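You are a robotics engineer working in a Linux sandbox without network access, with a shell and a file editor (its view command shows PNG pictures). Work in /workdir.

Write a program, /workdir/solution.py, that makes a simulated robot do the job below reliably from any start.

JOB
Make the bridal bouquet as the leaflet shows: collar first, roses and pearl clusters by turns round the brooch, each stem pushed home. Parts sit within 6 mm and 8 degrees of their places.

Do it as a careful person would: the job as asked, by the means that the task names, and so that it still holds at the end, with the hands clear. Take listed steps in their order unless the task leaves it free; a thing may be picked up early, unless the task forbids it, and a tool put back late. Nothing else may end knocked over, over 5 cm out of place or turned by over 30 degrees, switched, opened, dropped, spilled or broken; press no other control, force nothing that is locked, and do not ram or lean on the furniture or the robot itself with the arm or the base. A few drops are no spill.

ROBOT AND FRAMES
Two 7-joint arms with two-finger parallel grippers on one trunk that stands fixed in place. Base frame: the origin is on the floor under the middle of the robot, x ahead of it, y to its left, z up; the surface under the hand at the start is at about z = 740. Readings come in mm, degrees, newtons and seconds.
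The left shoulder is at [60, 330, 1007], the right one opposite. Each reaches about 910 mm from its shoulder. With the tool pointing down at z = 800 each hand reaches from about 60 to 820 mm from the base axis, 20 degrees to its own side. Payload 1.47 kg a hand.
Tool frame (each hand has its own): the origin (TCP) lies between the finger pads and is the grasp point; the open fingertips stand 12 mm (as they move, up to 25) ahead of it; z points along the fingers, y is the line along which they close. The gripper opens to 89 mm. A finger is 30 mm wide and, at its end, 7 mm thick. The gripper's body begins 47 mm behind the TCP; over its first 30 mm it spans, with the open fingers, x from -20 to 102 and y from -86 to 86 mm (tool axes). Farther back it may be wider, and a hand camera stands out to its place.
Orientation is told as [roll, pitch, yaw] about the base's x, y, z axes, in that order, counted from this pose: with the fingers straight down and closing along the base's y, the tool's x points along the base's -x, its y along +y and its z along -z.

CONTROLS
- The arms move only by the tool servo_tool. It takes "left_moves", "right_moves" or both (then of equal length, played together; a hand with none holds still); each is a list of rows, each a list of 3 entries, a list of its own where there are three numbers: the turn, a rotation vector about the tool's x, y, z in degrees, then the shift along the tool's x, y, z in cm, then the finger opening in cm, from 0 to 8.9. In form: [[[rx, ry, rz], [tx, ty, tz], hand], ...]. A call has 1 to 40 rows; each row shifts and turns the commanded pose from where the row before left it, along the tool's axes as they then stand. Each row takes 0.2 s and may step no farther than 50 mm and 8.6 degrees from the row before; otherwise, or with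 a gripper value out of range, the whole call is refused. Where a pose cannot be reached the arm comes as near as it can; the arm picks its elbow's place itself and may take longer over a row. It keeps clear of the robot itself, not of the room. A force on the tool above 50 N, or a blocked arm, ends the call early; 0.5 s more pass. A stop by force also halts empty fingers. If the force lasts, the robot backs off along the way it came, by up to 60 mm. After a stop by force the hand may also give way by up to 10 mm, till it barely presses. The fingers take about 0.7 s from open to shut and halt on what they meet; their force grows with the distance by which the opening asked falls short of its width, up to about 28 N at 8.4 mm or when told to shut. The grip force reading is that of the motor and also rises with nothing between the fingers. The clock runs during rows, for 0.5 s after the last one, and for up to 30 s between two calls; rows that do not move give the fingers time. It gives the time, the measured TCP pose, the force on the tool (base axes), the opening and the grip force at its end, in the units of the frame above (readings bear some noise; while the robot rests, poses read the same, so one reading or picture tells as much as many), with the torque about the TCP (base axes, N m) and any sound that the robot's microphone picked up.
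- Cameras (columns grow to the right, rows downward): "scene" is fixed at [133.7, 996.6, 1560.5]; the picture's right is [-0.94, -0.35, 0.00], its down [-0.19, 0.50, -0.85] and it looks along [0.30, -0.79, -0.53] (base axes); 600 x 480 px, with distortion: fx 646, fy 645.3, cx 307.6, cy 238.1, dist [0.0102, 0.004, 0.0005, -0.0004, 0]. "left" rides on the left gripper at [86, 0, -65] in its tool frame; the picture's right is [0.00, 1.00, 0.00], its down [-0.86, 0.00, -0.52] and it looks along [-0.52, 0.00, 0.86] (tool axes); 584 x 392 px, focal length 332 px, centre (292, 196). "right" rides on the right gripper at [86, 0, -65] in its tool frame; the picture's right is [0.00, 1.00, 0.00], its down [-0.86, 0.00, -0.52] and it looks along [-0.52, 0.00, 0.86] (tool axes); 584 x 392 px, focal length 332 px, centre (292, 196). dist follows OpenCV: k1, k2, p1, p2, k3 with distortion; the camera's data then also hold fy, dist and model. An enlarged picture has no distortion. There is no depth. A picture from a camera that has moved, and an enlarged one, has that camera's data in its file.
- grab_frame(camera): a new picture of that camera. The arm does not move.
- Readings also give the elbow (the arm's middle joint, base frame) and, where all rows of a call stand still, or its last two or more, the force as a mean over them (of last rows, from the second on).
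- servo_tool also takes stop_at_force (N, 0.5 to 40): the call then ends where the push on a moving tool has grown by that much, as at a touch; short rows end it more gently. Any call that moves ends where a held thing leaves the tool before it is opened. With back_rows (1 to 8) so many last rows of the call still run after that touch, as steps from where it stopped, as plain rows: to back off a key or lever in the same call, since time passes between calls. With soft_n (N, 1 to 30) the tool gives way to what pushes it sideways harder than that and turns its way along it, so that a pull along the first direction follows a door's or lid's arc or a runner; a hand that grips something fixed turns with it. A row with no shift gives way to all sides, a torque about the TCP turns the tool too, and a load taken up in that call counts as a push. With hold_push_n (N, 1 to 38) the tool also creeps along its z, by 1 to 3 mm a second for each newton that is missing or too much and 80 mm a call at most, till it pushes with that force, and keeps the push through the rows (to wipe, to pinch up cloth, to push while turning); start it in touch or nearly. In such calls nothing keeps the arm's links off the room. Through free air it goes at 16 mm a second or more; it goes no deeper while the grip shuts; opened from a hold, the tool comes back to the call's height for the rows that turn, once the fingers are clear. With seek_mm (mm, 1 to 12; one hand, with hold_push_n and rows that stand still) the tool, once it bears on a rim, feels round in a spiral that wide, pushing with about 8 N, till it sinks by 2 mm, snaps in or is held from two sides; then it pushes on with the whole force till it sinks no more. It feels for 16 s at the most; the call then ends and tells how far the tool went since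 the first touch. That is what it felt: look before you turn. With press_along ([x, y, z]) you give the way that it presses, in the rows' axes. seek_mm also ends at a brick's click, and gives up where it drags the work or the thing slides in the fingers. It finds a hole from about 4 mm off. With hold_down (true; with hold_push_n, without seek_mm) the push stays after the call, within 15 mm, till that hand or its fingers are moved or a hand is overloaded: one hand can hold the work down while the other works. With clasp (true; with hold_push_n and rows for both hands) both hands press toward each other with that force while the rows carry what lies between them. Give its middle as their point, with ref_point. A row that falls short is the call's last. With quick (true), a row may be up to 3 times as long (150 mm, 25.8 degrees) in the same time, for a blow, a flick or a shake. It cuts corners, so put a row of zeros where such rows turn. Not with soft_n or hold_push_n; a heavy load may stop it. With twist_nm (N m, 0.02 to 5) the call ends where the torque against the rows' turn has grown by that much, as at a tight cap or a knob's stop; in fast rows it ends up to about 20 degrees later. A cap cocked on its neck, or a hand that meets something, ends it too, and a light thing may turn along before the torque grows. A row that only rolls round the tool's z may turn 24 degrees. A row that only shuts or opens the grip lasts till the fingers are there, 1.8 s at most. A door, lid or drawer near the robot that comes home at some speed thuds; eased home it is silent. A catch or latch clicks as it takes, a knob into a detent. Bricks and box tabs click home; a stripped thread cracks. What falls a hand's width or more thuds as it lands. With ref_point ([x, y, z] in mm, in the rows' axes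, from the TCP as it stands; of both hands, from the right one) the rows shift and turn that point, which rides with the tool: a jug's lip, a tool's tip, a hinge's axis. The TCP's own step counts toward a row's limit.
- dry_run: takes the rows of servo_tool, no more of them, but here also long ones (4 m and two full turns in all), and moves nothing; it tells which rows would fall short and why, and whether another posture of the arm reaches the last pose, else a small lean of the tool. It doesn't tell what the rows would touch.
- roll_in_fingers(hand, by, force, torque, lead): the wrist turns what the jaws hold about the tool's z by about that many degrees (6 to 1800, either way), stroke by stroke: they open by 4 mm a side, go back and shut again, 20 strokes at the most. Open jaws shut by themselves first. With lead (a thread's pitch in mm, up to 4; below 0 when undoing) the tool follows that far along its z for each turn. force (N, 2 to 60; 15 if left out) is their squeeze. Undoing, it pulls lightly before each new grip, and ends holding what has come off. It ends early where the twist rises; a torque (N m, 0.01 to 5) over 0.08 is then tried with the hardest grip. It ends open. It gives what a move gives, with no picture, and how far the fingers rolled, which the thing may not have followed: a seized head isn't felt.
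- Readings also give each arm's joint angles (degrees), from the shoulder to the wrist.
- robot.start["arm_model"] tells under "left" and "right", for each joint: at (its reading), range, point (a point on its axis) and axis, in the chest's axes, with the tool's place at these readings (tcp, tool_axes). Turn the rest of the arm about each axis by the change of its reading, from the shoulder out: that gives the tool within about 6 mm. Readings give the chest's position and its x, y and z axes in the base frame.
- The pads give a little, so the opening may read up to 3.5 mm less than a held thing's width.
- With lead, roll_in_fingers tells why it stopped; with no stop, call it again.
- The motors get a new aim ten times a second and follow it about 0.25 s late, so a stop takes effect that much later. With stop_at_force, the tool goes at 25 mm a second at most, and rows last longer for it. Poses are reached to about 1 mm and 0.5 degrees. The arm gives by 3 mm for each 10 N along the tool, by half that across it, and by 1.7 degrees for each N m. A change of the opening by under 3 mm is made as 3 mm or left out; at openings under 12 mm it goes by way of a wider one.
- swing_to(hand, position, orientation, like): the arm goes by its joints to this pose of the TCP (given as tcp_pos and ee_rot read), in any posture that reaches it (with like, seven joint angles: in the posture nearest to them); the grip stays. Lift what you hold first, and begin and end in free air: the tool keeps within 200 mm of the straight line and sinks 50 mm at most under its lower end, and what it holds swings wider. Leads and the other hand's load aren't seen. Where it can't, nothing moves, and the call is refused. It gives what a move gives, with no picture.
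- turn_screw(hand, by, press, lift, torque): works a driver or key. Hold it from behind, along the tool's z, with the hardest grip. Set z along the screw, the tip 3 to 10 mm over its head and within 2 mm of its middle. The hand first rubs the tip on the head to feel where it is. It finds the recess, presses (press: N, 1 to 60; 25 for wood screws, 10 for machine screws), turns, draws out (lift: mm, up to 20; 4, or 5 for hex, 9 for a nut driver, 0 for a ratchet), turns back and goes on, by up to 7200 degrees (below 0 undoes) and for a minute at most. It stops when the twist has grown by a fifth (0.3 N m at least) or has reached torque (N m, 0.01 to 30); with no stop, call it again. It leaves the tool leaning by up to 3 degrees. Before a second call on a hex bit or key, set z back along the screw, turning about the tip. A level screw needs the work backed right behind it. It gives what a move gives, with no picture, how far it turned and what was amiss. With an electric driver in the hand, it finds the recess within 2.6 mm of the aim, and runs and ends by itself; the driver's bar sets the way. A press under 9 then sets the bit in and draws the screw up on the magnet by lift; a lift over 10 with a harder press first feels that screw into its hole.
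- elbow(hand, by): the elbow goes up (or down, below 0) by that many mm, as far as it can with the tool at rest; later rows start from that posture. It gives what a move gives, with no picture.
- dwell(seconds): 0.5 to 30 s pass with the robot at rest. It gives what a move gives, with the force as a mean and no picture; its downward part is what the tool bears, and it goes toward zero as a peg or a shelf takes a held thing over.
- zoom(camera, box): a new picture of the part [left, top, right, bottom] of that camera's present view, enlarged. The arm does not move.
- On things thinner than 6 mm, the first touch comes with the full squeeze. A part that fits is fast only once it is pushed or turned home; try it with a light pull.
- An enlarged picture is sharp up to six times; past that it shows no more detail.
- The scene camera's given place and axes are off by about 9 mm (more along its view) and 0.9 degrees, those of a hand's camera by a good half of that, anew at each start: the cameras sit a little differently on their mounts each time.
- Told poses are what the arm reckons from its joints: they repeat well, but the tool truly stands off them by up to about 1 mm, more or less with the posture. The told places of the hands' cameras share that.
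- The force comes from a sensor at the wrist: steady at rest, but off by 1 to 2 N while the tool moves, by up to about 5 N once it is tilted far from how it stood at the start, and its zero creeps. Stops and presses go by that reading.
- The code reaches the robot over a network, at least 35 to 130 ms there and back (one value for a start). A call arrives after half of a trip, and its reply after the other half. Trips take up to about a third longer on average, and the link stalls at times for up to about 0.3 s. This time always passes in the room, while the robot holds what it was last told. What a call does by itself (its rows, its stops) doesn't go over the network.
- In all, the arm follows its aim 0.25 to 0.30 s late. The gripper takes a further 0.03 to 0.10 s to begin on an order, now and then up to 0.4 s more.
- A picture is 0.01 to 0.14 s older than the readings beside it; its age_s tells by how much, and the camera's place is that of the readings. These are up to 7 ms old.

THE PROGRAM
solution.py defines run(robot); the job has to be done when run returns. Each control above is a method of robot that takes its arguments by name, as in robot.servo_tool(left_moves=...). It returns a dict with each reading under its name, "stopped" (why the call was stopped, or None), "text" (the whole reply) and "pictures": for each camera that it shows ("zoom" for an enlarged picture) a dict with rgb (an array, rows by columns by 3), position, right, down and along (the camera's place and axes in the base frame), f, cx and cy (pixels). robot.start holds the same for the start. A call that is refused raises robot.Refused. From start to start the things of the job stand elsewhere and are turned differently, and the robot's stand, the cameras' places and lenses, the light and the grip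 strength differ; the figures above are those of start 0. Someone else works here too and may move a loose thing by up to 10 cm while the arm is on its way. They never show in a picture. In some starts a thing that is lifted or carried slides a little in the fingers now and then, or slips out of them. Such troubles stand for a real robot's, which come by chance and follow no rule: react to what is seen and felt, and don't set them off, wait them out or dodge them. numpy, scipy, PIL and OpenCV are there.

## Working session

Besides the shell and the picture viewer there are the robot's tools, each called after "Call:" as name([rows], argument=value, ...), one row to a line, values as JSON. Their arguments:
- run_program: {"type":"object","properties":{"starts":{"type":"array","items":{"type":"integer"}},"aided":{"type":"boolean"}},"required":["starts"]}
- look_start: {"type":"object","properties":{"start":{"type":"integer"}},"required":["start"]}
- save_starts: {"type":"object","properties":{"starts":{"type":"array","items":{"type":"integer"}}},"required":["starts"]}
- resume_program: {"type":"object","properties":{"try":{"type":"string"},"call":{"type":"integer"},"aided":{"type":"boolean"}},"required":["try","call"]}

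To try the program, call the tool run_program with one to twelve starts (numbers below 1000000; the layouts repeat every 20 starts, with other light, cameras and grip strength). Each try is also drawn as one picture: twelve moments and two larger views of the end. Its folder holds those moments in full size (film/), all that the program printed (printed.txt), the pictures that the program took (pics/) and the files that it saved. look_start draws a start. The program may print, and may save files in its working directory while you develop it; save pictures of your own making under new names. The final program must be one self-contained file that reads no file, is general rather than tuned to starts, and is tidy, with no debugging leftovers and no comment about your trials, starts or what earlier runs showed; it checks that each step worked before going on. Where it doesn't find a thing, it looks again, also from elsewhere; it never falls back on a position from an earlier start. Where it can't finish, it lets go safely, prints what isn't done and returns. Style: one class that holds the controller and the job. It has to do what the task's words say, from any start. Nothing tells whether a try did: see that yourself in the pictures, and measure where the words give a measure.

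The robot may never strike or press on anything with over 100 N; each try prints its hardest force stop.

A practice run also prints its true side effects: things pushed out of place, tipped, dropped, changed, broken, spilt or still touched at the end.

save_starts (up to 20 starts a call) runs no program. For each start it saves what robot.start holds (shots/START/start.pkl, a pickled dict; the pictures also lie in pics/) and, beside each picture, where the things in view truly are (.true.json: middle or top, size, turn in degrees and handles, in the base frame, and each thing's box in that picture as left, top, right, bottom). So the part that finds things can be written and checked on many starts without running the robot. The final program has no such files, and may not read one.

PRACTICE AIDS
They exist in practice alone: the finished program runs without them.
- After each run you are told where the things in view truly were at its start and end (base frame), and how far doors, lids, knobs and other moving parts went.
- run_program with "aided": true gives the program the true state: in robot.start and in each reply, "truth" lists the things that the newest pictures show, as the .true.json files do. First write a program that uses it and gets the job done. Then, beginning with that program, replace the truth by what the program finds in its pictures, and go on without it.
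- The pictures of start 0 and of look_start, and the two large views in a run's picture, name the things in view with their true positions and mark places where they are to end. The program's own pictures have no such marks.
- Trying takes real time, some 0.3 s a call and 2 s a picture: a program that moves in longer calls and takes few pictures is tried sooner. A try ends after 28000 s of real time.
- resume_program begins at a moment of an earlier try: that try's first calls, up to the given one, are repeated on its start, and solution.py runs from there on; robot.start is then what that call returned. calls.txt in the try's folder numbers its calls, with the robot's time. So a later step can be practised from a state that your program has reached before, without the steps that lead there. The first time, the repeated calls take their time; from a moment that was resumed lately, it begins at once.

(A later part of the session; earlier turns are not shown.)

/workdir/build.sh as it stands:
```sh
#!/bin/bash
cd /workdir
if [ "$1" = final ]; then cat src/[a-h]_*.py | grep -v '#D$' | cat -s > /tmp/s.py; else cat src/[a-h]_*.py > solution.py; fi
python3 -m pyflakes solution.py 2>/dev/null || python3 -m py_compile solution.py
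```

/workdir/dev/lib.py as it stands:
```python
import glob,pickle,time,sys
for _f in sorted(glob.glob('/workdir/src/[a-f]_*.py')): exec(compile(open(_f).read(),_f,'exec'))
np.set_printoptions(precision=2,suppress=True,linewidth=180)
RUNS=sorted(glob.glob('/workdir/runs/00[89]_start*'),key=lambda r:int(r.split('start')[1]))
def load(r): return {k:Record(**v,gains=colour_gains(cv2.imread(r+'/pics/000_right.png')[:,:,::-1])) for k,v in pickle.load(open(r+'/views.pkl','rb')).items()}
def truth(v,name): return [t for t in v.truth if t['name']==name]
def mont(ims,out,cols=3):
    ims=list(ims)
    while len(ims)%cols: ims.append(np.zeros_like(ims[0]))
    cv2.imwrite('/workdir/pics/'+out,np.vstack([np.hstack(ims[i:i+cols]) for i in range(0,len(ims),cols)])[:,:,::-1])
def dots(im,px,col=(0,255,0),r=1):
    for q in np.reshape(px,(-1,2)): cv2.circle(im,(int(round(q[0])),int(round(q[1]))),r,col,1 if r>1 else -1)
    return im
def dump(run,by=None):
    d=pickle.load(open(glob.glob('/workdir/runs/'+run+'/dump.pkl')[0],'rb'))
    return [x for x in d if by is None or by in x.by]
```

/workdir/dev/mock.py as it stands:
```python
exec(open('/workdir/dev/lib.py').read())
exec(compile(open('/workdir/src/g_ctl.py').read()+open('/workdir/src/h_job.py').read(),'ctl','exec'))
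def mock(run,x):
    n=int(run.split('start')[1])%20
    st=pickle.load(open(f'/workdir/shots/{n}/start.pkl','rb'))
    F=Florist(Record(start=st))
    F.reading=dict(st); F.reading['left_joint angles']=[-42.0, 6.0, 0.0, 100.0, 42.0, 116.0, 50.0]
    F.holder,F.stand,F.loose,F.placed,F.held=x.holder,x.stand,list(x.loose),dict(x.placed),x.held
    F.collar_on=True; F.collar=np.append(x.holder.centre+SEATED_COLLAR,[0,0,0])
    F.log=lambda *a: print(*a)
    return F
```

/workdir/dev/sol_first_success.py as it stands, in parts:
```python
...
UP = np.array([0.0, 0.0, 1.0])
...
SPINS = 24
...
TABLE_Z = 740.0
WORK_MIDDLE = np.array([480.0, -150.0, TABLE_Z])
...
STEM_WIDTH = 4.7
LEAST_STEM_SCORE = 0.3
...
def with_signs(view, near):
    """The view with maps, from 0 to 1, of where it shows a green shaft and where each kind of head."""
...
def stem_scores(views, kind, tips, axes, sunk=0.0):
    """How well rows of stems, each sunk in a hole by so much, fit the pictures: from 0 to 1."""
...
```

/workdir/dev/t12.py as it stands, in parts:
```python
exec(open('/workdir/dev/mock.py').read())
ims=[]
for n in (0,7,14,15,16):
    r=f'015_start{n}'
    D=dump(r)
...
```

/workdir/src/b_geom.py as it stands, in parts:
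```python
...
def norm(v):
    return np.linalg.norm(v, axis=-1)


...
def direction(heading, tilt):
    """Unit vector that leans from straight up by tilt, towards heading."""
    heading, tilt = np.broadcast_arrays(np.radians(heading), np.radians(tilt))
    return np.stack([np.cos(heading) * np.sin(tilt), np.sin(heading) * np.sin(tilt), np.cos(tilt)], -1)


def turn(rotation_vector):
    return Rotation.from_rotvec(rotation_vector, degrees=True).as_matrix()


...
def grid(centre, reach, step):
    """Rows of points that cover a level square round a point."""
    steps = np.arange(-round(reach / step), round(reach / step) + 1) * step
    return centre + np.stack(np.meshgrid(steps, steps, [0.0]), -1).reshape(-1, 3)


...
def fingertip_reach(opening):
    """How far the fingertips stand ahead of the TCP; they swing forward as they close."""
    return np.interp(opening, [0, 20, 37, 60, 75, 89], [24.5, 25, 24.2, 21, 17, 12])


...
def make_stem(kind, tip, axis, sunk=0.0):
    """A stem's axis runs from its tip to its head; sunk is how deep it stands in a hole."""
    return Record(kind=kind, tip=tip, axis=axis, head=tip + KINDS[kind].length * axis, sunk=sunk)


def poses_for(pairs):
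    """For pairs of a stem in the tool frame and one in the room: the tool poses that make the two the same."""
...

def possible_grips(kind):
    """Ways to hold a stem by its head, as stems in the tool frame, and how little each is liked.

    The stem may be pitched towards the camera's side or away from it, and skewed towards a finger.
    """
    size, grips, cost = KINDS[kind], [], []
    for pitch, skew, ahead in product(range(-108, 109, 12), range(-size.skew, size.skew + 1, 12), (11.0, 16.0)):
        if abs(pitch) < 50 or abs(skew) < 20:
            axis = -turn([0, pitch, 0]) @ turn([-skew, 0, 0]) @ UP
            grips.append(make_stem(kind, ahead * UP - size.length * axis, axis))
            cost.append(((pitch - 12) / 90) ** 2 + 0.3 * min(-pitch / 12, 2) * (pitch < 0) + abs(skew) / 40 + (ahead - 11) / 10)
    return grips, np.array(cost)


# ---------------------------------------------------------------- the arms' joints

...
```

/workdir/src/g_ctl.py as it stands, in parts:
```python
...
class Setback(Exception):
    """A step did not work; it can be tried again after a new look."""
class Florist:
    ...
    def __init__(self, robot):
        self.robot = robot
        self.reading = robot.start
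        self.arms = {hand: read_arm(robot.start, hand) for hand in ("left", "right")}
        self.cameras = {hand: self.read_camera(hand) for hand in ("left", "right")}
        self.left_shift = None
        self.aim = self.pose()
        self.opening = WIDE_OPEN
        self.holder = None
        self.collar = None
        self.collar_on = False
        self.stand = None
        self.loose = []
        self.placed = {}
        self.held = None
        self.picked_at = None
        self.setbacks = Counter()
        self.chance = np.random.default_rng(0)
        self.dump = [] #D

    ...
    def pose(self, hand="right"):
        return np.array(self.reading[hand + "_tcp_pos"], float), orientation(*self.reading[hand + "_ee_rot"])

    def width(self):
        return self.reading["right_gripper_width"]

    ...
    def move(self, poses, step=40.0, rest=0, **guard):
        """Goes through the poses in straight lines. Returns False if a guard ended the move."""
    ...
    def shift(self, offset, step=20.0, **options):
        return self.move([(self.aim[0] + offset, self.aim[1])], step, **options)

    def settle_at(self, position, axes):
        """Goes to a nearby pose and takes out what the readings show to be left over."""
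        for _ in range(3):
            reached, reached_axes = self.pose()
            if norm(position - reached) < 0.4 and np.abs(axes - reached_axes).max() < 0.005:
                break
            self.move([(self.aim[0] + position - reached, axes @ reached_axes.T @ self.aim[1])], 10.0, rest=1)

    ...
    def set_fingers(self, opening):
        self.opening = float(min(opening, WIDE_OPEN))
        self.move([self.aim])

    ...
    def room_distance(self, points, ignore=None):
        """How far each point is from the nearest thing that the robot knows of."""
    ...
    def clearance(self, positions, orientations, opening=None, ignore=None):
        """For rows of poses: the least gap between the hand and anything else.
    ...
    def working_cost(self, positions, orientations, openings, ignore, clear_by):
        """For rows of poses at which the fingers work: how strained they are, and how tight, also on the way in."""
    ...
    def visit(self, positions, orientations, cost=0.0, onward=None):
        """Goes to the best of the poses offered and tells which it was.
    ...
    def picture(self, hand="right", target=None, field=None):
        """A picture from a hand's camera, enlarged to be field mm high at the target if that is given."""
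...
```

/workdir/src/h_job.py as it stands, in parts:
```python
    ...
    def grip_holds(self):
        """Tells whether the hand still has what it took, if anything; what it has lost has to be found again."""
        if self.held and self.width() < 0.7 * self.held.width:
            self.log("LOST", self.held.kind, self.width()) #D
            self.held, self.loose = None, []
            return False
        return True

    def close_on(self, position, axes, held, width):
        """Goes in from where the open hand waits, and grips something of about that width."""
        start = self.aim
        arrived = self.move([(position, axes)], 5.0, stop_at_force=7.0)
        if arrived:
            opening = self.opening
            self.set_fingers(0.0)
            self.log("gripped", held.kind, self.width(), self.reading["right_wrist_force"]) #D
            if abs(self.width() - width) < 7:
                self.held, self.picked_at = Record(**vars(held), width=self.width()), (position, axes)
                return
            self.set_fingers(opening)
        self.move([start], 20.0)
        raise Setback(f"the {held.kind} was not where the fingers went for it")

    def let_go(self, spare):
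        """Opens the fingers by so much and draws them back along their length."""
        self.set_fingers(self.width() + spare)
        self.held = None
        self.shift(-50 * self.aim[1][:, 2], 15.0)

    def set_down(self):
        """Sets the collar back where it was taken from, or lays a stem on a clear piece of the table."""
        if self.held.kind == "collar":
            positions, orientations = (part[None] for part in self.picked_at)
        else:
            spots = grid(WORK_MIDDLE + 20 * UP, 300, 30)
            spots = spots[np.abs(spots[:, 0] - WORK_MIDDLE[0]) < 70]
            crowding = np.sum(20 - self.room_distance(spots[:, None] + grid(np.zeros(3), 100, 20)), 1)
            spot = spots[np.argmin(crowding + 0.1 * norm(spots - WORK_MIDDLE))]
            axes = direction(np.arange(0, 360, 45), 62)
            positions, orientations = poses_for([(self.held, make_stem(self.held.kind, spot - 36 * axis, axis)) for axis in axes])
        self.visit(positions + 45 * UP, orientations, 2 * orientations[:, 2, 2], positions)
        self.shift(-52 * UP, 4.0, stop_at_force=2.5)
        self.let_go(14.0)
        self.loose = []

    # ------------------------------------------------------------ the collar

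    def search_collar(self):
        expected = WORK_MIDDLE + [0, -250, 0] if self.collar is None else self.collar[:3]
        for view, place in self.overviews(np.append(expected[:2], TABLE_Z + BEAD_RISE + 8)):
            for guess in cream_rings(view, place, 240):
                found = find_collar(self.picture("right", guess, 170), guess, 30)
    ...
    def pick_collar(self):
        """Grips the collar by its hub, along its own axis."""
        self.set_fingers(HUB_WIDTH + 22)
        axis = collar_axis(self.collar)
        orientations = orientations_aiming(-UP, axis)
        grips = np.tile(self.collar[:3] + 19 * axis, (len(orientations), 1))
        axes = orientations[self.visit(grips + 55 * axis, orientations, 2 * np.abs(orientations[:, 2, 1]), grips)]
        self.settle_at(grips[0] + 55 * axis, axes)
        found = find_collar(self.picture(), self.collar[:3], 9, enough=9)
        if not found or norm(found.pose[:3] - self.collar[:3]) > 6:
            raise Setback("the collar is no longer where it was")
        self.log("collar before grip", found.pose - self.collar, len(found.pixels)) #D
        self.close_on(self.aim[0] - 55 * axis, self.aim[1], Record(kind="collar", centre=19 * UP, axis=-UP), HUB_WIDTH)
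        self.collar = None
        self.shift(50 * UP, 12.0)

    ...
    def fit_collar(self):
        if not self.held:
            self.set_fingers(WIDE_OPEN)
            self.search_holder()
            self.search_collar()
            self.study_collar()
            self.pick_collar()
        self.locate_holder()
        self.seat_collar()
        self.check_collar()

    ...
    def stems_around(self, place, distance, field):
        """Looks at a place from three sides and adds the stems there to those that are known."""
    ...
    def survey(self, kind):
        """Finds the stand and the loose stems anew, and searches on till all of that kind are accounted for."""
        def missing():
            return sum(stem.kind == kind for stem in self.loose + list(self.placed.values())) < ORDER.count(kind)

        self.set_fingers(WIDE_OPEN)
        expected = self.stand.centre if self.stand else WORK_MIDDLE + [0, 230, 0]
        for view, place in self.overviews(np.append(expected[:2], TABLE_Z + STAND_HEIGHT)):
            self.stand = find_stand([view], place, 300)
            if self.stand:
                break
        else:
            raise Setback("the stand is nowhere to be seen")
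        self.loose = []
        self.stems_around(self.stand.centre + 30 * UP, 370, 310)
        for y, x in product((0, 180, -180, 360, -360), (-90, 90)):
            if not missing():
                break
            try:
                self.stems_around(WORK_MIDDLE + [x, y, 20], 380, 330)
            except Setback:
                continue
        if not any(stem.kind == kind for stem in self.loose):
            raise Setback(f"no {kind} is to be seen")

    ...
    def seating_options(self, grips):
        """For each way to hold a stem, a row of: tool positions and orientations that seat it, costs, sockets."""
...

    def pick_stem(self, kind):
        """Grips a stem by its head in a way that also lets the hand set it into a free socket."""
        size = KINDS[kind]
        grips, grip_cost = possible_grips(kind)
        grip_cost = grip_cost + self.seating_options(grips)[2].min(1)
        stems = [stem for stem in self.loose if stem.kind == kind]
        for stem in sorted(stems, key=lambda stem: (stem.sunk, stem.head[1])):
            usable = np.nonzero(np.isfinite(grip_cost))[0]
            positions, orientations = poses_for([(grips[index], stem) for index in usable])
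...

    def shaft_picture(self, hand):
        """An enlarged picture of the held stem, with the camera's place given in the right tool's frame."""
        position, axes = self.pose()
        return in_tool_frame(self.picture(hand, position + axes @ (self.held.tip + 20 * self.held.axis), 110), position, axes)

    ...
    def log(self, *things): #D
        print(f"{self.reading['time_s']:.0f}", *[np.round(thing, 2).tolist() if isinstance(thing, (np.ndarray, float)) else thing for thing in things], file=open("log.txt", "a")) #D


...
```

```bash
cd /workdir && python3 - <<'E'
import re
p='src/b_geom.py'; s=open(p).read()
s=s.replace('def possible_grips(kind):','def head_grips(kind):')
s=s.replace('''    return grips, np.array(cost)


# ---------------------------------------------------------------- the arms' joints''','''    return Record(stems=grips, cost=np.array(cost), width=2 * size.radius)


def shaft_grips(kind):
    """Ways to hold a lying stem by its shaft, between the very ends of the fingers."""
    grips, cost = [], []
    for pitch, side, along, deep in product(range(66, 115, 12), (1, -1), (12, 22, 32), (4, 6, 9)):
        axis = -turn([0, side * pitch, 0]) @ UP
        grips.append(make_stem(kind, (fingertip_reach(0) - deep) * UP - along * axis, axis))
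        cost.append(6 / deep - along / 40)
    return Record(stems=grips, cost=np.array(cost), width=STEM_WIDTH)


# ---------------------------------------------------------------- the arms' joints''')
open(p,'w').write(s)

p='src/h_job.py'; s=open(p).read()
a=s.index('    def pick_stem(self, kind):'); b=s.index('    def shaft_picture(')
s=s[:a]+'''    def grip_stem(self, stem, grips):
        """Takes a stem with the best of the grips offered and lifts it. Returns False if there is room for none."""
        usable = np.nonzero(np.isfinite(grips.cost))[0]
        if len(usable) == 0:
            return False
        positions, orientations = poses_for([(grips.stems[index], stem) for index in usable])
        upright = orientations[:, 2, 2] < -0.5
        positions, orientations, chosen = positions[upright], orientations[upright], np.repeat(usable, SPINS)[upright]
        back = -50 * orientations[:, :, 2]
        cost = grips.cost[chosen] + self.working_cost(positions, orientations, (grips.width, grips.width + 14), stem, back)
        self.log("pick options", stem.kind, stem.head, grips.width, np.isfinite(cost).sum(), cost.min()) #D
        if not np.isfinite(cost).any():
            return False
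        self.set_fingers(grips.width + 14)
        best = self.visit(positions + back, orientations, cost, positions)
        self.settle_at(positions[best] + back[best], orientations[best])
        self.log("grip", grips.stems[chosen[best]].head, -grips.stems[chosen[best]].axis, cost[best], self.reading["right_ee_rot"]) #D
        view = with_signs(self.picture("right", stem.head - 20 * stem.axis, 130), stem.head)
        offsets = grid(np.zeros(3), 3, 0.5)
        scores = stem_scores([view], stem.kind, stem.tip + offsets, stem.axis[None], stem.sunk) - 0.02 * norm(offsets)
        self.log("before grip", scores.max(), offsets[scores.argmax()]) #D
        # Unless the grip succeeds, all the loose stems have to be looked for again.
        others, self.loose = [other for other in self.loose if other is not stem], []
        if scores.max() < LEAST_STEM_SCORE:
            raise Setback(f"the {stem.kind} is no longer where it was")
        self.close_on(self.aim[0] - back[best] + offsets[scores.argmax()], self.aim[1], grips.stems[chosen[best]], grips.width)
        self.loose = others
        self.shift(40 * UP, 10.0)
        return True

    def pick_stem(self, kind):
        """Grips a stem by its head in a way that also lets the hand set it into a free socket.

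        One that lies too cramped for that is first taken by its shaft and laid down in the open.
        """
        grips = head_grips(kind)
        grips.cost += self.seating_options(grips.stems)[2].min(1)
        for _ in range(2):
            if not any(stem.kind == kind for stem in self.loose):
                self.survey(kind)
            for stem in sorted(self.loose, key=lambda stem: (stem.sunk, stem.head[1])):
                if stem.kind == kind and self.grip_stem(stem, grips):
                    return
                if stem.kind == kind and not stem.sunk and self.grip_stem(stem, shaft_grips(kind)):
                    self.set_down()
                    break
        self.loose = []
        raise Setback(f"no {kind} lies so that it can be gripped")

'''+s[b:]
s=s.replace('''        if not self.held:
            if not any(stem.kind == kind for stem in self.loose):
                self.survey(kind)
            self.pick_stem(kind)
''','''        if self.held and self.held.width < 2 * STEM_WIDTH:
            self.set_down()
        if not self.held:
            self.pick_stem(kind)
''')
s=s.replace('''        arrived = self.move([(position, axes)], 5.0, stop_at_force=7.0)
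        if arrived:
''','''        self.move([(position, axes)], 5.0, stop_at_force=7.0)
        if norm(self.pose()[0] - position) < 3:
''')
s=s.replace("if abs(self.width() - width) < 7:","if max(width - 7, 0.8) < self.width() < width + 7:")
a=s.index('    def set_down(self):'); b=s.index('    # ------------------------------------------------------------ the collar')
s=s[:a]+'''    def set_down(self):
        """Sets the collar back where it was taken from, or lays a stem on a clear piece of the table."""
        if self.held.kind == "collar":
            positions, orientations = (part[None] for part in self.picked_at)
            cost = 0.0
        else:
            spots = grid(WORK_MIDDLE + 20 * UP, 300, 30)
            spots = spots[np.abs(spots[:, 0] - WORK_MIDDLE[0]) < 70]
            crowding = np.sum(20 - self.room_distance(spots[:, None] + grid(np.zeros(3), 120, 20)), 1)
            self.stray_near = spots[np.argmin(crowding + 0.1 * norm(spots - WORK_MIDDLE))]
            axes = direction(np.arange(0, 360, 45), [[76], [62]]).reshape(-1, 3)
            tips = np.append(self.stray_near[:2], TABLE_Z + 3) - 36 * axes * [1, 1, 0]
            positions, orientations = poses_for([(self.held, make_stem(self.held.kind, *pair)) for pair in zip(tips, axes)])
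            sinking = np.maximum(-self.clearance(positions, orientations), 0)
            cost = 2 * orientations[:, 2, 2] + 3 * np.repeat(axes[:, 2], SPINS) + sinking / 10
        self.visit(positions + 45 * UP, orientations, cost, positions)
        self.shift(-55 * UP, 4.0, stop_at_force=2.5)
        self.log("set down", self.pose()[0], self.reading["right_ee_rot"], self.reading["right_wrist_force"]) #D
        self.let_go(14.0)
        self.loose = []

'''+s[b:]
s=s.replace('''        for y, x in product((0, 180, -180, 360, -360), (-90, 90)):
            if not missing():
                break
            try:
                self.stems_around(WORK_MIDDLE + [x, y, 20], 380, 330)
''','''        spots = [WORK_MIDDLE + [x, y, 20] for x, y in product((-90, 90), range(-360, 361, 180))]
        for spot in sorted(spots + [self.stray_near], key=lambda spot: norm(spot - self.stray_near)):
            if not missing():
                break
            try:
                self.stems_around(spot, 380, 330)
''')
s=s.replace('''            self.held, self.loose = None, []
            return False''','''            self.held, self.loose = None, []
            self.stray_near = np.append(self.pose()[0][:2], TABLE_Z + 20)
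            return False''')
open(p,'w').write(s)
p='src/g_ctl.py'; s=open(p).read()
s=s.replace('''        self.picked_at = None
''','''        self.picked_at = None
        self.stray_near = WORK_MIDDLE + 20 * UP
''')
open(p,'w').write(s)
E
./build.sh
cat > dev/t13.py <<'E'
exec(open('/workdir/dev/mock.py').read())
for n in (0,7,14,15,16):
    r=f'015_start{n}'
    D=dump(r)
    x=[x for x in D if x.by[-1]=='pick_stem'][0]
    F=mock(r,x)
    st=[s for s in F.loose if not s.sunk][0]
    G=shaft_grips('rose')
    P,O=poses_for([(g,st) for g in G.stems]); ch=np.repeat(np.arange(len(G.stems)),SPINS)
    up=O[:,2,2]<-0.5
    P,O,ch=P[up],O[up],ch[up]
    c=G.cost[ch]+F.working_cost(P,O,(4.7,18.7),st,-50*O[:,:,2])
    i=c.argmin(); g=G.stems[ch[i]]
    print(n,np.isfinite(c).sum(),c[i],g.tip,g.axis,O[i,:,2],F.clearance(P[[i]],O[[i]],18.7,st),G.cost[ch[i]])
E
python3 dev/t13.py
```

```text
0 1 2.8203886681348633 [11.74  0.   18.01] [-0.98  0.    0.21] [ 0.01 -0.08 -1.  ] [1.73] 1.2
7 0 inf [10.96  0.   25.38] [-0.91  0.   -0.41] [ 0.02  0.63 -0.77] [-3.96] 1.2
14 0 inf [10.96  0.   25.38] [-0.91  0.   -0.41] [-0.35  0.55 -0.76] [-14.5] 1.2
15 10 2.0174080553353484 [31.3   0.   27.15] [-0.98  0.   -0.21] [-0.02 -0.02 -1.  ] [2.56] 0.7
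16 19 1.6170541216265646 [-29.23   0.    33.52] [ 0.91  0.   -0.41] [-0.04 -0.13 -0.99] [4.01] 0.7
```

```bash
cd /workdir && python3 - <<'E'
p='src/b_geom.py'; s=open(p).read()
s=s.replace("product(range(66, 115, 12), (1, -1), (12, 22, 32), (4, 6, 9))","product(range(66, 115, 6), (1, -1), (8, 16, 24, 32), (0, 3, 6))")
s=s.replace("cost.append(6 / deep - along / 40)","cost.append(2 - deep / 4 - along / 40)")
s=s.replace("width=2 * size.radius)","width=2 * size.radius, deeper=0.0)").replace("width=STEM_WIDTH)","width=STEM_WIDTH, deeper=6.0)")
s=s.replace('"""Ways to hold a lying stem by its shaft, between the very ends of the fingers."""','"""Ways to hold a lying stem by its shaft, with the ends of the fingers, which go deeper if there is room."""')
open(p,'w').write(s)
p='src/h_job.py'; s=open(p).read()
s=s.replace('''    def close_on(self, position, axes, held, width):
        """Goes in from where the open hand waits, and grips something of about that width."""
        start = self.aim
        self.move([(position, axes)], 5.0, stop_at_force=7.0)
        if norm(self.pose()[0] - position) < 3:
''','''    def close_on(self, position, held, width, deeper=0.0):
        """Goes in from where the open hand waits, and grips something of about that width."""
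        start, axes = self.aim
        self.move([(position + deeper * axes[:, 2], axes)], 4.0, stop_at_force=6.0)
        self.log("went in", (self.pose()[0] - position) @ axes, self.reading["right_wrist_force"]) #D
        if (self.pose()[0] - position) @ axes[:, 2] > -3:
''').replace("            self.set_fingers(opening)\n        self.move([start], 20.0)","            self.set_fingers(opening)\n        self.move([(start, axes)], 20.0)")
s=s.replace("self.close_on(self.aim[0] - 55 * axis, self.aim[1], Record","self.close_on(self.aim[0] - 55 * axis, Record")
s=s.replace("offsets[scores.argmax()], self.aim[1], grips.stems[chosen[best]], grips.width)","offsets[scores.argmax()], grips.stems[chosen[best]], grips.width, grips.deeper)")
open(p,'w').write(s)
E
./build.sh; python3 dev/t13.py
```

```text
0 108 2.1199426834016606 [ 7.83  0.   19.84] [-0.98  0.    0.21] [ 0.01 -0.08 -1.  ] [3.39] 1.05
7 27 2.853273626535661 [31.3   0.   17.85] [-0.98  0.    0.21] [-0.01  0.06 -1.  ] [1.66] 1.2
14 90 2.355963492732548 [ 7.96  0.   20.66] [-0.99  0.    0.1 ] [-0.04  0.13 -0.99] [3.] 1.05
15 79 1.6634072277650929 [31.3   0.   25.15] [-0.98  0.   -0.21] [-0.02 -0.02 -1.  ] [0.97] -0.30000000000000004
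16 141 0.8548483269506788 [-30.43   0.    28.39] [ 0.95  0.   -0.31] [ 0.05 -0.07 -1.  ] [3.17] -0.30000000000000004
```

Call:
run_program(starts=[0,7,14,15])

```text
start 0: the program ran to its end; ended at 524 s after 381 calls; force stops 0; side effects: none; picture: runs/016_start0/film.png
truly, at the start (base frame, mm): bouquet holder middle [565.0, -83.0, 799.0], turned -168.0 degrees; pearl collar middle [513.0, -366.0, 761.0], turned 55.0 degrees; satin rose middle [494.0, 230.0, 788.0], turned -90.0 degrees; pearl cluster middle [419.0, 165.0, 791.0], turned -90.0 degrees; satin rose middle [533.0, 64.0, 766.0], turned -42.0 degrees; pearl cluster middle [494.0, 166.0, 791.0], turned -90.0 degrees; satin rose middle [419.0, 99.0, 788.0], turned -90.0 degrees; pearl cluster middle [419.0, 231.0, 791.0], turned -90.0 degrees; diamond brooch middle [572.0, 164.0, 797.0], turned -90.0 degrees; stem stand middle [495.0, 165.0, 753.0], turned -90.0 degrees; collar stand middle [568.0, -367.0, 745.0], turned -110.0 degrees; bouquet leaflet middle [778.0, 141.0, 873.0], turned -98.0 degrees
truly, at the end (base frame, mm): bouquet holder middle [565.0, -82.0, 799.0], turned -168.0 degrees; pearl collar middle [566.0, -83.0, 839.0], turned 100.0 degrees; satin rose middle [599.0, -75.0, 867.0], turned -91.0 degrees; pearl cluster middle [529.0, -90.0, 870.0], turned -104.0 degrees; satin rose middle [555.0, -116.0, 867.0], turned -29.0 degrees; pearl cluster middle [590.0, -109.0, 870.0], turned 149.0 degrees; satin rose middle [541.0, -57.0, 867.0], turned 31.0 degrees; pearl cluster middle [575.0, -47.0, 870.0], turned 129.0 degrees; diamond brooch middle [567.0, -83.0, 889.0], turned -90.0 degrees; stem stand middle [495.0, 165.0, 753.0], turned -90.0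 degrees; bouquet leaflet middle [778.0, 141.0, 873.0], turned -98.0 degrees; collar stand middle [568.0, -367.0, 745.0], turned -110.0 degrees
Setback with the rose: a pose was out of reach.
The bouquet is made.

start 7: the program ran to its end; ended at 499 s after 364 calls; force stops 0; side effects: none; picture: runs/016_start7/film.png
truly, at the start (base frame, mm): bouquet holder middle [490.0, -205.0, 799.0], turned 88.0 degrees; pearl collar middle [460.0, -385.0, 761.0], turned 174.0 degrees; satin rose middle [494.0, 130.0, 788.0], turned -90.0 degrees; pearl cluster middle [421.0, 64.0, 791.0], turned -90.0 degrees; satin rose middle [494.0, 0.0, 788.0], turned -90.0 degrees; pearl cluster middle [494.0, 66.0, 791.0], turned -90.0 degrees; satin rose middle [444.0, -35.0, 767.0], turned -3.0 degrees; pearl cluster middle [419.0, 131.0, 791.0], turned -90.0 degrees; diamond brooch middle [572.0, 64.0, 797.0], turned -90.0 degrees; stem stand middle [495.0, 65.0, 753.0], turned -90.0 degrees; collar stand middle [471.0, -413.0, 745.0], turned -106.0 degrees; bouquet leaflet middle [827.0, 135.0, 873.0], turned -102.0 degrees
truly, at the end (base frame, mm): bouquet holder middle [490.0, -205.0, 799.0], turned 88.0 degrees; pearl collar middle [491.0, -204.0, 839.0], turned -141.0 degrees; satin rose middle [521.0, -188.0, 867.0], turned -51.0 degrees; pearl cluster middle [491.0, -168.0, 870.0], turned -86.0 degrees; satin rose middle [460.0, -187.0, 867.0], turned -26.0 degrees; pearl cluster middle [522.0, -224.0, 870.0], turned 134.0 degrees; satin rose middle [490.0, -240.0, 867.0], turned -166.0 degrees; pearl cluster middle [458.0, -223.0, 870.0], turned 77.0 degrees; diamond brooch middle [492.0, -205.0, 890.0], turned -76.0 degrees; collar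 stand middle [468.0, -407.0, 745.0], turned -107.0 degrees; stem stand middle [495.0, 65.0, 753.0], turned -90.0 degrees
The bouquet is made.

start 14: the program ran to its end; ended at 511 s after 364 calls; force stops 0; side effects: none; picture: runs/016_start14/film.png
truly, at the start (base frame, mm): bouquet holder middle [531.0, -232.0, 799.0], turned 28.0 degrees; pearl collar middle [407.0, -495.0, 761.0], turned -176.0 degrees; satin rose middle [444.0, 80.0, 788.0], turned -90.0 degrees; pearl cluster middle [369.0, 16.0, 791.0], turned -90.0 degrees; satin rose middle [477.0, -88.0, 765.0], turned 63.0 degrees; pearl cluster middle [444.0, 15.0, 791.0], turned -90.0 degrees; satin rose middle [369.0, -51.0, 788.0], turned -90.0 degrees; pearl cluster middle [369.0, 81.0, 791.0], turned -90.0 degrees; diamond brooch middle [522.0, 14.0, 797.0], turned -90.0 degrees; collar stand middle [445.0, -438.0, 745.0], turned -119.0 degrees; stem stand middle [445.0, 15.0, 753.0], turned -90.0 degrees
truly, at the end (base frame, mm): bouquet holder middle [531.0, -231.0, 799.0], turned 28.0 degrees; pearl collar middle [532.0, -232.0, 839.0], turned -147.0 degrees; satin rose middle [562.0, -215.0, 867.0], turned -50.0 degrees; pearl cluster middle [532.0, -194.0, 870.0], turned -40.0 degrees; satin rose middle [502.0, -213.0, 867.0], turned -65.0 degrees; pearl cluster middle [563.0, -251.0, 870.0], turned 166.0 degrees; satin rose middle [531.0, -266.0, 867.0], turned 93.0 degrees; pearl cluster middle [499.0, -249.0, 870.0], turned 108.0 degrees; diamond brooch middle [534.0, -232.0, 889.0], turned -60.0 degrees; collar stand middle [451.0, -438.0, 745.0], turned -119.0 degrees; stem stand middle [445.0, 15.0, 753.0], turned -90.0 degrees; bouquet leaflet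 middle [785.0, 54.0, 873.0], turned -110.0 degrees
The bouquet is made.

start 15: the program ran to its end; ended at 600 s after 420 calls; force stops 0; side effects: none; picture: runs/016_start15/film.png
truly, at the start (base frame, mm): bouquet holder middle [476.0, -131.0, 799.0], turned -56.0 degrees; pearl collar middle [361.0, -371.0, 761.0], turned -180.0 degrees; satin rose middle [394.0, 230.0, 788.0], turned -90.0 degrees; pearl cluster middle [319.0, 164.0, 791.0], turned -90.0 degrees; satin rose middle [420.0, 42.0, 751.0], turned -54.0 degrees; pearl cluster middle [394.0, 166.0, 791.0], turned -90.0 degrees; satin rose middle [319.0, 99.0, 788.0], turned -90.0 degrees; pearl cluster middle [319.0, 231.0, 791.0], turned -90.0 degrees; diamond brooch middle [472.0, 164.0, 797.0], turned -90.0 degrees; stem stand middle [395.0, 165.0, 753.0], turned -90.0 degrees; bouquet leaflet middle [727.0, 115.0, 873.0], turned -77.0 degrees; collar stand middle [362.0, -327.0, 745.0], turned -90.0 degrees
truly, at the end (base frame, mm): bouquet holder middle [476.0, -131.0, 799.0], turned -56.0 degrees; pearl collar middle [477.0, -131.0, 839.0], turned -150.0 degrees; satin rose middle [460.0, -162.0, 867.0], turned 160.0 degrees; pearl cluster middle [492.0, -98.0, 870.0], turned -58.0 degrees; satin rose middle [456.0, -102.0, 867.0], turned -40.0 degrees; pearl cluster middle [496.0, -162.0, 870.0], turned 122.0 degrees; satin rose middle [511.0, -128.0, 867.0], turned 119.0 degrees; pearl cluster middle [439.0, -133.0, 870.0], turned 159.0 degrees; diamond brooch middle [478.0, -131.0, 890.0], turned 75.0 degrees; collar stand middle [363.0, -323.0, 745.0], turned -89.0 degrees; stem stand middle [395.0, 165.0, 753.0], turned -90.0 degrees; bouquet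 leaflet middle [727.0, 115.0, 873.0], turned -77.0 degrees
Setback with the rose: the rose was not where the fingers went for it.
The bouquet is made.
```

```bash
cd /workdir && for n in 0 15 7; do echo == $n; head -60 runs/016_start$n/log.txt | grep -v '  stem' | cut -c1-230; done
```

```text
== 0
8 holder [565.68, -79.15, 823.3] 12.61 0.52 [1.68, -1.15, 0.0]
30 calibration [-0.33, 2.36, 13.1, -0.12, 0.08, 0.11] [513.01, -366.48, 762.67, -0.11, -0.07, 3.59] 0.19
37 collar before grip [-0.01, -0.02, 0.31, -0.18, 0.05, -0.1] 28
41 went in [0.52, 0.56, -0.54] [0.0, 0.0, 0.1]
42 gripped collar 58.0 [-0.2, -0.1, 0.1]
47 holder [565.54, -84.05, 823.3] 12.47 0.41 [-0.15, -4.9, 0.0]
50 held collar [0.49, 0.09, 19.36] [-0.0, 0.0, -1.0] 22
57 collar touch True [-0.19, 0.25, -0.46] [0.0, -0.3, 0.9]
59 collar pressed [0.91, 0.65, -0.46] [-4.1, -2.4, 11.3]
65 holder [565.55, -83.47, 823.3] 12.48 0.52 [0.02, 0.58, 0.0]
65 collar check [1.03, -0.08, -0.61, 0.14, 0.15, -2.95]
86 pick options rose [510.93, 44.77, 762.95] 38.0 0 inf
86 pick options rose [510.93, 44.77, 762.95] 4.7 109 2.11
95 grip [-63.58, 0.0, 35.01] [0.98, -0.0, -0.21] 2.11 [3.7, -2.3, -139.0]
95 before grip 0.92 [-0.5, 0.0, 0.0]
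99 went in [-0.84, -1.07, 9.66] [0.0, -0.5, 1.0]
100 gripped rose 4.8 [-0.1, -0.4, 0.5]
109 set down [455.8, -270.2, 768.8] [0.2, -25.8, -180.0] [0.3, -0.6, 0.7]
170 pick options rose [386.65, -268.87, 759.38] 38.0 68 1.6
184 grip [0.0, 0.0, 16.0] [0.99, -0.0, 0.1] 1.6 [-0.6, -8.0, -177.9]
184 before grip 0.97 [0.0, 0.0, 0.0]
188 went in [0.54, -1.43, -0.51] [0.1, -0.2, 0.7]
189 gripped rose 36.8 [0.1, -0.1, 0.6]
197 held stem 0 1 1 [72.01, 0.09, 24.53] [-0.59, 0.34, 16.88] [-5.27, -0.18, -0.15] 0.66 4.85
205 held stem 180 2 2 [72.18, 0.01, 22.83] [-0.5, 0.23, 16.02] [-5.75, -0.72, 1.19] 0.86 2.6
209 held stem 180 3 3 [72.16, -0.02, 23.2] [-0.55, 0.13, 16.72] [-5.64, -0.97, 0.66] 1.12 1.1
213 held stem 180 4 4 [72.18, -0.01, 23.44] [-0.55, 0.13, 17.07] [-5.63, -2.1, 0.22] 1.24 0.95
221 held stem 50 5 5 [72.25, 0.02, 23.46] [-0.46, 0.01, 16.93] [-5.64, -1.62, 0.33] 1.08 0.69
224 socket 4 0.11 [-0.4, -48.9, -107.9] [46.9, 45.5, -21.1, 64.2, -18.3, 108.7, -45.4]
224 mouths [0.0, 0.0, 0.0] 0.0
229 holder [565.41, -82.93, 822.69] 12.56 0.53 [-0.15, 0.53, 0.0]
236 slide check [0.04, 0.01, -0.0]
240 stem touch True -0.08 [-0.1, -0.2, 1.8]
242 stem pressed -0.38 [0.75, 0.77, 0.22] [-4.1, -4.7, 11.5]
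244 SETBACK rose a pose was out of reach
244 pick options rose [418.95, 98.42, 819.0] 38.0 1043 0.0
253 grip [0.0, 0.0, 11.0] [0.21, -0.0, 0.98] 0.0 [0.2, -11.8, -75.1]
253 before grip 0.9 [0.0, 1.5, 0.0]
257 went in [0.42, 0.21, -1.05] [0.3, -0.1, 0.9]
258 gripped rose 36.5 [0.6, 0.1, 1.2]
265 held stem 0 1 1 [14.69, 0.45, 83.09] [-0.65, 0.08, 11.72] [-5.63, -1.62, 0.33] 0.12 0.55
268 socket 2 0.06 [-37.5, -13.9, 44.5] [53.6, 9.4, -6.1, 116.9, -48.4, 53.8, -142.4]
268 mouths [0.24, -0.31, 0.41] 0.53
272 slide check [-0.28, 0.02, -0.19]
276 stem touch True -0.09 [0.3, 0.1, 1.2]
277 stem pressed -0.45 [1.09, 0.82, -0.46] [-2.7, 2.2, 8.2]
== 15
7 holder [471.47, -123.08, 823.3] 3.97 0.56 [-2.53, -0.08, 0.0]
34 calibration [-6.11, 4.97, -5.62, -0.37, -0.01, 0.06] [360.32, -370.99, 762.33, -0.09, 0.07, 0.22] 0.21
41 collar before grip [0.14, 0.36, -0.16, -0.2, 0.02, -0.09] 28
45 went in [-0.13, -0.02, -0.66] [0.2, 0.1, 0.0]
47 gripped collar 58.5 [0.2, 0.1, -0.1]
52 holder [475.42, -131.36, 823.3] 3.89 0.48 [3.95, -8.29, 0.0]
55 held collar [-0.64, 0.42, 19.07] [-0.0, 0.0, -1.0] 22
63 collar touch True [0.32, -0.44, -0.66] [0.2, 0.2, 0.3]
65 collar pressed [0.82, -0.04, -0.66] [-1.4, -1.0, 8.9]
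71 holder [475.2, -131.9, 823.3] 3.93 0.59 [-0.22, -0.54, 0.0]
71 collar check [1.02, -0.21, -0.76, 0.23, -0.11, 4.64]
91 pick options rose [389.5, 43.96, 756.41] 38.0 0 inf
91 pick options rose [389.5, 43.96, 756.41] 4.7 73 1.69
100 grip [40.1, 0.0, 12.98] [-0.98, -0.0, 0.21] 1.69 [-1.1, 0.4, -4.8]
100 before grip 0.97 [0.0, 0.0, 0.0]
104 went in [-0.4, 0.54, 9.37] [-1.3, -0.5, 3.7]
105 gripped rose 4.8 [-0.3, 1.8, 2.8]
115 set down [435.8, -419.7, 772.3] [-16.1, 2.7, -40.7] [-0.3, 0.1, 0.6]
167 pick options rose [412.06, -390.65, 766.76] 38.0 284 0.78
179 grip [0.0, 0.0, 11.0] [0.95, -0.0, 0.31] 0.82 [14.5, -3.4, 130.4]
179 before grip 0.97 [0.0, 0.0, 0.0]
182 went in [1.06, -2.64, -3.57] [0.0, 1.8, 4.4]
183 SETBACK rose the rose was not where the fingers went for it
225 pick options rose [413.55, -389.75, 765.31] 38.0 256 0.8
237 grip [0.0, 0.0, 11.0] [0.95, -0.0, 0.31] 0.8 [-0.8, -4.6, 125.9]
237 before grip 0.93 [-2.0, 0.0, 0.0]
241 went in [1.24, -2.6, -0.3] [0.1, 0.1, 0.1]
242 gripped rose 36.3 [-0.1, 0.1, 0.2]
258 held stem 0 1 1 [69.88, 0.34, 30.27] [0.03, 0.49, 9.06] [0.08, 0.41, -3.61] 0.45 4.79
266 held stem 180 2 2 [69.81, 0.22, 29.31] [0.05, 0.2, 7.81] [-0.14, 0.0, -2.59] 0.53 1.98
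271 held stem 180 3 3 [69.79, 0.15, 28.52] [0.06, 0.15, 6.91] [-0.37, 0.87, -1.7] 0.7 0.87
276 held stem 180 4 4 [69.86, 0.18, 28.95] [0.15, 0.18, 7.27] [-0.33, -0.05, -2.3] 0.65 0.7
280 socket 2 0.01 [0.7, -36.8, 124.9] [31.9, 6.4, -13.6, 117.7, 38.2, 73.3, 56.1]
280 mouths [0.0, 0.0, 0.0] 0.0
283 holder [475.73, -131.62, 822.54] 4.0 0.59 [0.52, 0.29, 0.0]
291 slide check [0.11, 0.21, -0.04]
295 stem touch True 0.37 [-0.8, 0.5, 0.2]
296 stem pressed 0.2 [-0.0, 0.81, -0.24] [-6.0, 3.8, 10.5]
304 holder [475.53, -131.75, 822.54] 3.88 0.6 [-0.19, -0.13, 0.0]
== 7
9 holder [489.64, -202.55, 823.3] 28.1 0.53 [-2.36, 4.45, 0.0]
31 calibration [-0.04, -1.46, -15.24, -0.14, -0.01, -0.04] [460.45, -384.97, 762.79, 0.0, 0.05, -5.92] 0.22
39 collar before grip [-0.05, 0.18, 0.3, -0.16, 0.08, -0.08] 28
43 went in [0.58, 0.15, -0.44] [0.0, 0.3, 0.1]
44 gripped collar 58.7 [0.2, 0.2, 0.2]
49 holder [490.0, -204.65, 823.3] 28.19 0.59 [0.36, -2.1, 0.0]
51 held collar [0.21, 0.12, 18.78] [-0.01, -0.0, -1.0] 22
59 collar touch True [0.02, 0.54, 0.12] [0.1, 0.1, 0.8]
61 collar pressed [1.12, 0.84, -0.28] [1.2, 0.1, 7.8]
67 holder [490.01, -204.7, 823.3] 28.31 0.68 [0.02, -0.05, 0.0]
67 collar check [0.62, 0.74, -0.36, 0.4, 0.27, 0.31]
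90 pick options rose [444.01, -67.19, 757.39] 38.0 0 inf
90 pick options rose [444.01, -67.19, 757.39] 4.7 36 2.66
100 grip [-40.1, 0.0, 33.02] [0.98, -0.0, -0.21] 2.66 [-0.4, 4.3, -91.3]
100 before grip 0.88 [0.5, -1.0, 0.0]
104 went in [-1.44, -1.46, 5.94] [-0.2, -0.2, 1.2]
105 gripped rose 4.8 [0.1, -0.2, 0.2]
114 set down [488.9, -411.1, 781.7] [-1.3, -26.3, -134.9] [-0.1, 0.0, 0.6]
170 pick options rose [455.43, -440.64, 768.48] 38.0 298 0.38
183 grip [0.0, 0.0, 11.0] [0.59, -0.0, 0.81] 0.38 [-3.0, 41.3, -139.3]
183 before grip 0.82 [0.0, 0.0, 0.0]
186 went in [-0.81, -0.2, -1.07] [-0.9, -0.1, 2.9]
187 gripped rose 36.9 [-0.3, -0.6, 5.1]
198 held stem 0 1 1 [43.1, 1.54, 72.81] [0.29, 0.07, 13.69] [-4.33, -0.57, 2.26] 0.54 3.99
206 held stem 180 2 2 [42.79, 1.4, 73.7] [0.61, 0.04, 14.14] [-4.05, -0.42, 1.59] 0.68 0.77
210 held stem 180 3 3 [42.79, 1.3, 74.13] [0.8, 0.01, 14.43] [-3.99, -0.42, 1.26] 0.88 0.4
214 socket 4 0.01 [-40.5, -61.2, 150.0] [-8.6, 25.3, -16.1, 105.9, 52.3, 105.4, 14.8]
214 mouths [0.19, 0.06, -0.01] 0.65
217 slide check [0.05, -0.04, -0.18]
221 stem touch True -0.3 [-0.4, -0.6, 0.1]
222 stem pressed -0.71 [1.07, -0.64, -1.31] [-1.5, -6.5, 7.7]
233 holder [490.08, -204.67, 822.94] 28.23 0.65 [0.07, 0.03, 0.0]
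235   check 0 {4: 0.61}
235 pick options rose [492.93, -0.95, 819.0] 38.0 930 0.01
241 grip [0.0, 0.0, 11.0] [-0.0, -0.0, 1.0] 0.03 [0.0, -0.2, -59.9]
241 before grip 0.83 [0.5, 2.0, 0.0]
244 went in [3.68, 0.65, 1.78] [-0.1, -0.4, 0.2]
246 gripped rose 37.6 [0.0, -0.3, 0.1]
252 held stem 0 1 1 [-1.28, 1.5, 84.78] [-2.38, 0.01, 11.8] [-3.92, -0.42, 1.34] 0.64 0.54
254 socket 2 0.17 [-31.0, -21.8, 27.1] [16.7, -21.6, 23.7, 149.0, -39.1, 44.9, -134.3]
254 mouths [0.0, 0.19, -0.06] 0.61
257 slide check [-0.23, -0.01, -0.17]
261 stem touch True -0.17 [0.3, 0.4, 0.1]
263 stem pressed -0.79 [3.27, 1.57, 0.44] [-7.6, 2.3, 12.2]
273 holder [490.45, -204.64, 822.94] 28.25 0.62 [0.37, 0.02, 0.0]
275   check 0 {4: 0.72, 2: 0.74}
```

View /workdir/runs/016_start15/film.png

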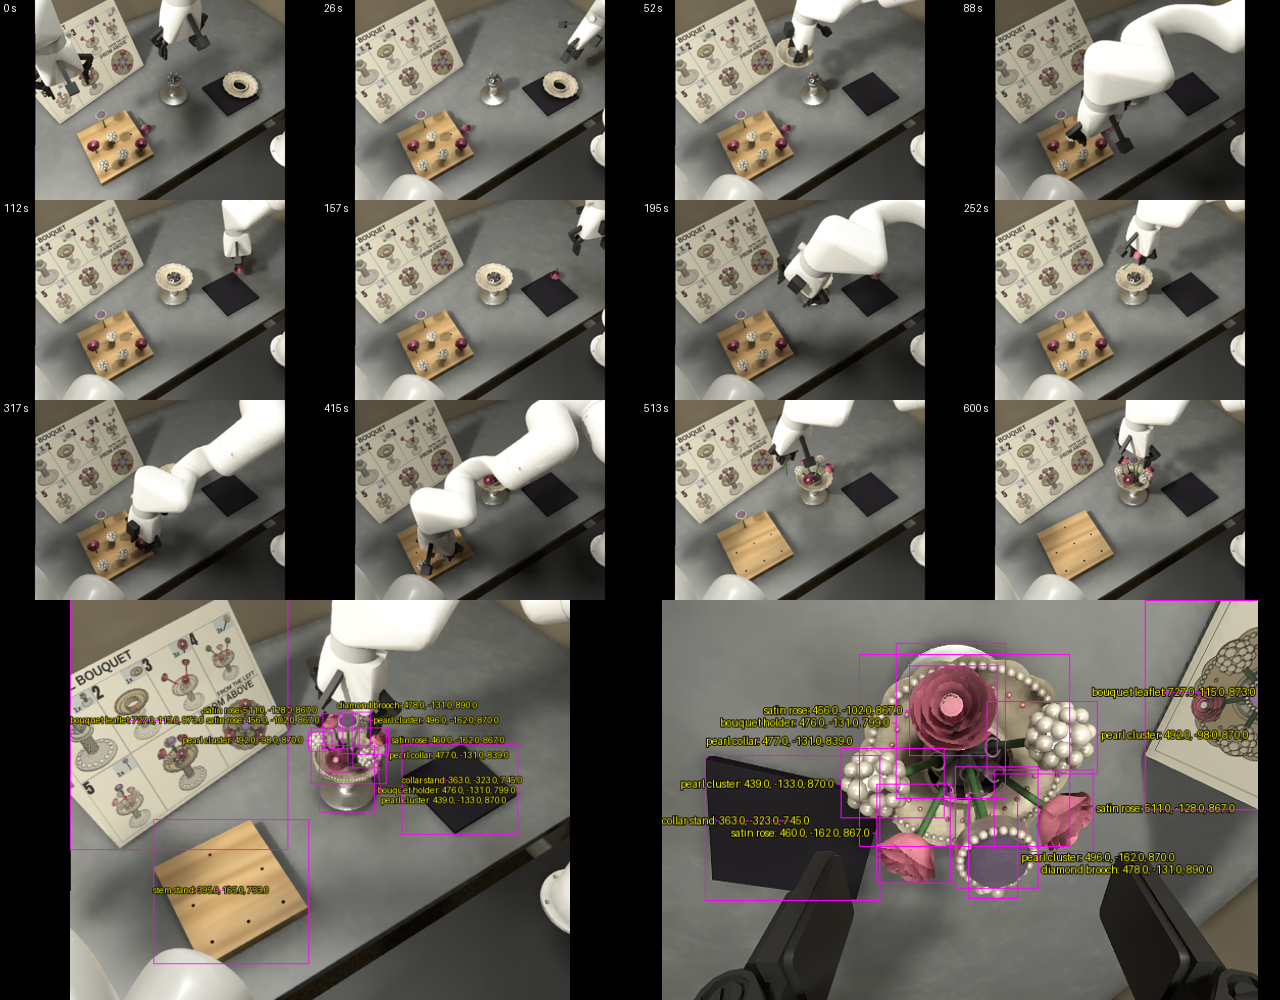

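```bash
cd /workdir && grep -n -i "reach" runs/016_start0/calls.txt | cut -c1-400 | head; sed -n 168,182p runs/016_start0/calls.txt | cut -c1-300; ls runs/016_start0 runs/016_start0/film
```

```text
168 251.4 s servo_tool
169 252.4 s servo_tool
170 253.4 s servo_tool
171 253.5 s zoom
172 256.8 s servo_tool
173 258.4 s servo_tool
174 259.8 s servo_tool
175 259.8 s dry_run
176 264.1 s servo_tool
177 264.1 s zoom
178 265.3 s servo_tool
179 265.4 s zoom
180 265.5 s zoom
181 265.6 s dry_run
182 268.2 s servo_tool
runs/016_start0:
calls.txt
dump.pkl
film
film.png
log.txt
pics
printed.txt
solution.py

runs/016_start0/film:
00_0s.png
01_25s.png
02_47s.png
03_70s.png
04_100s.png
05_132s.png
06_169s.png
07_220s.png
08_275s.png
09_344s.png
10_433s.png
11_524s.png
```

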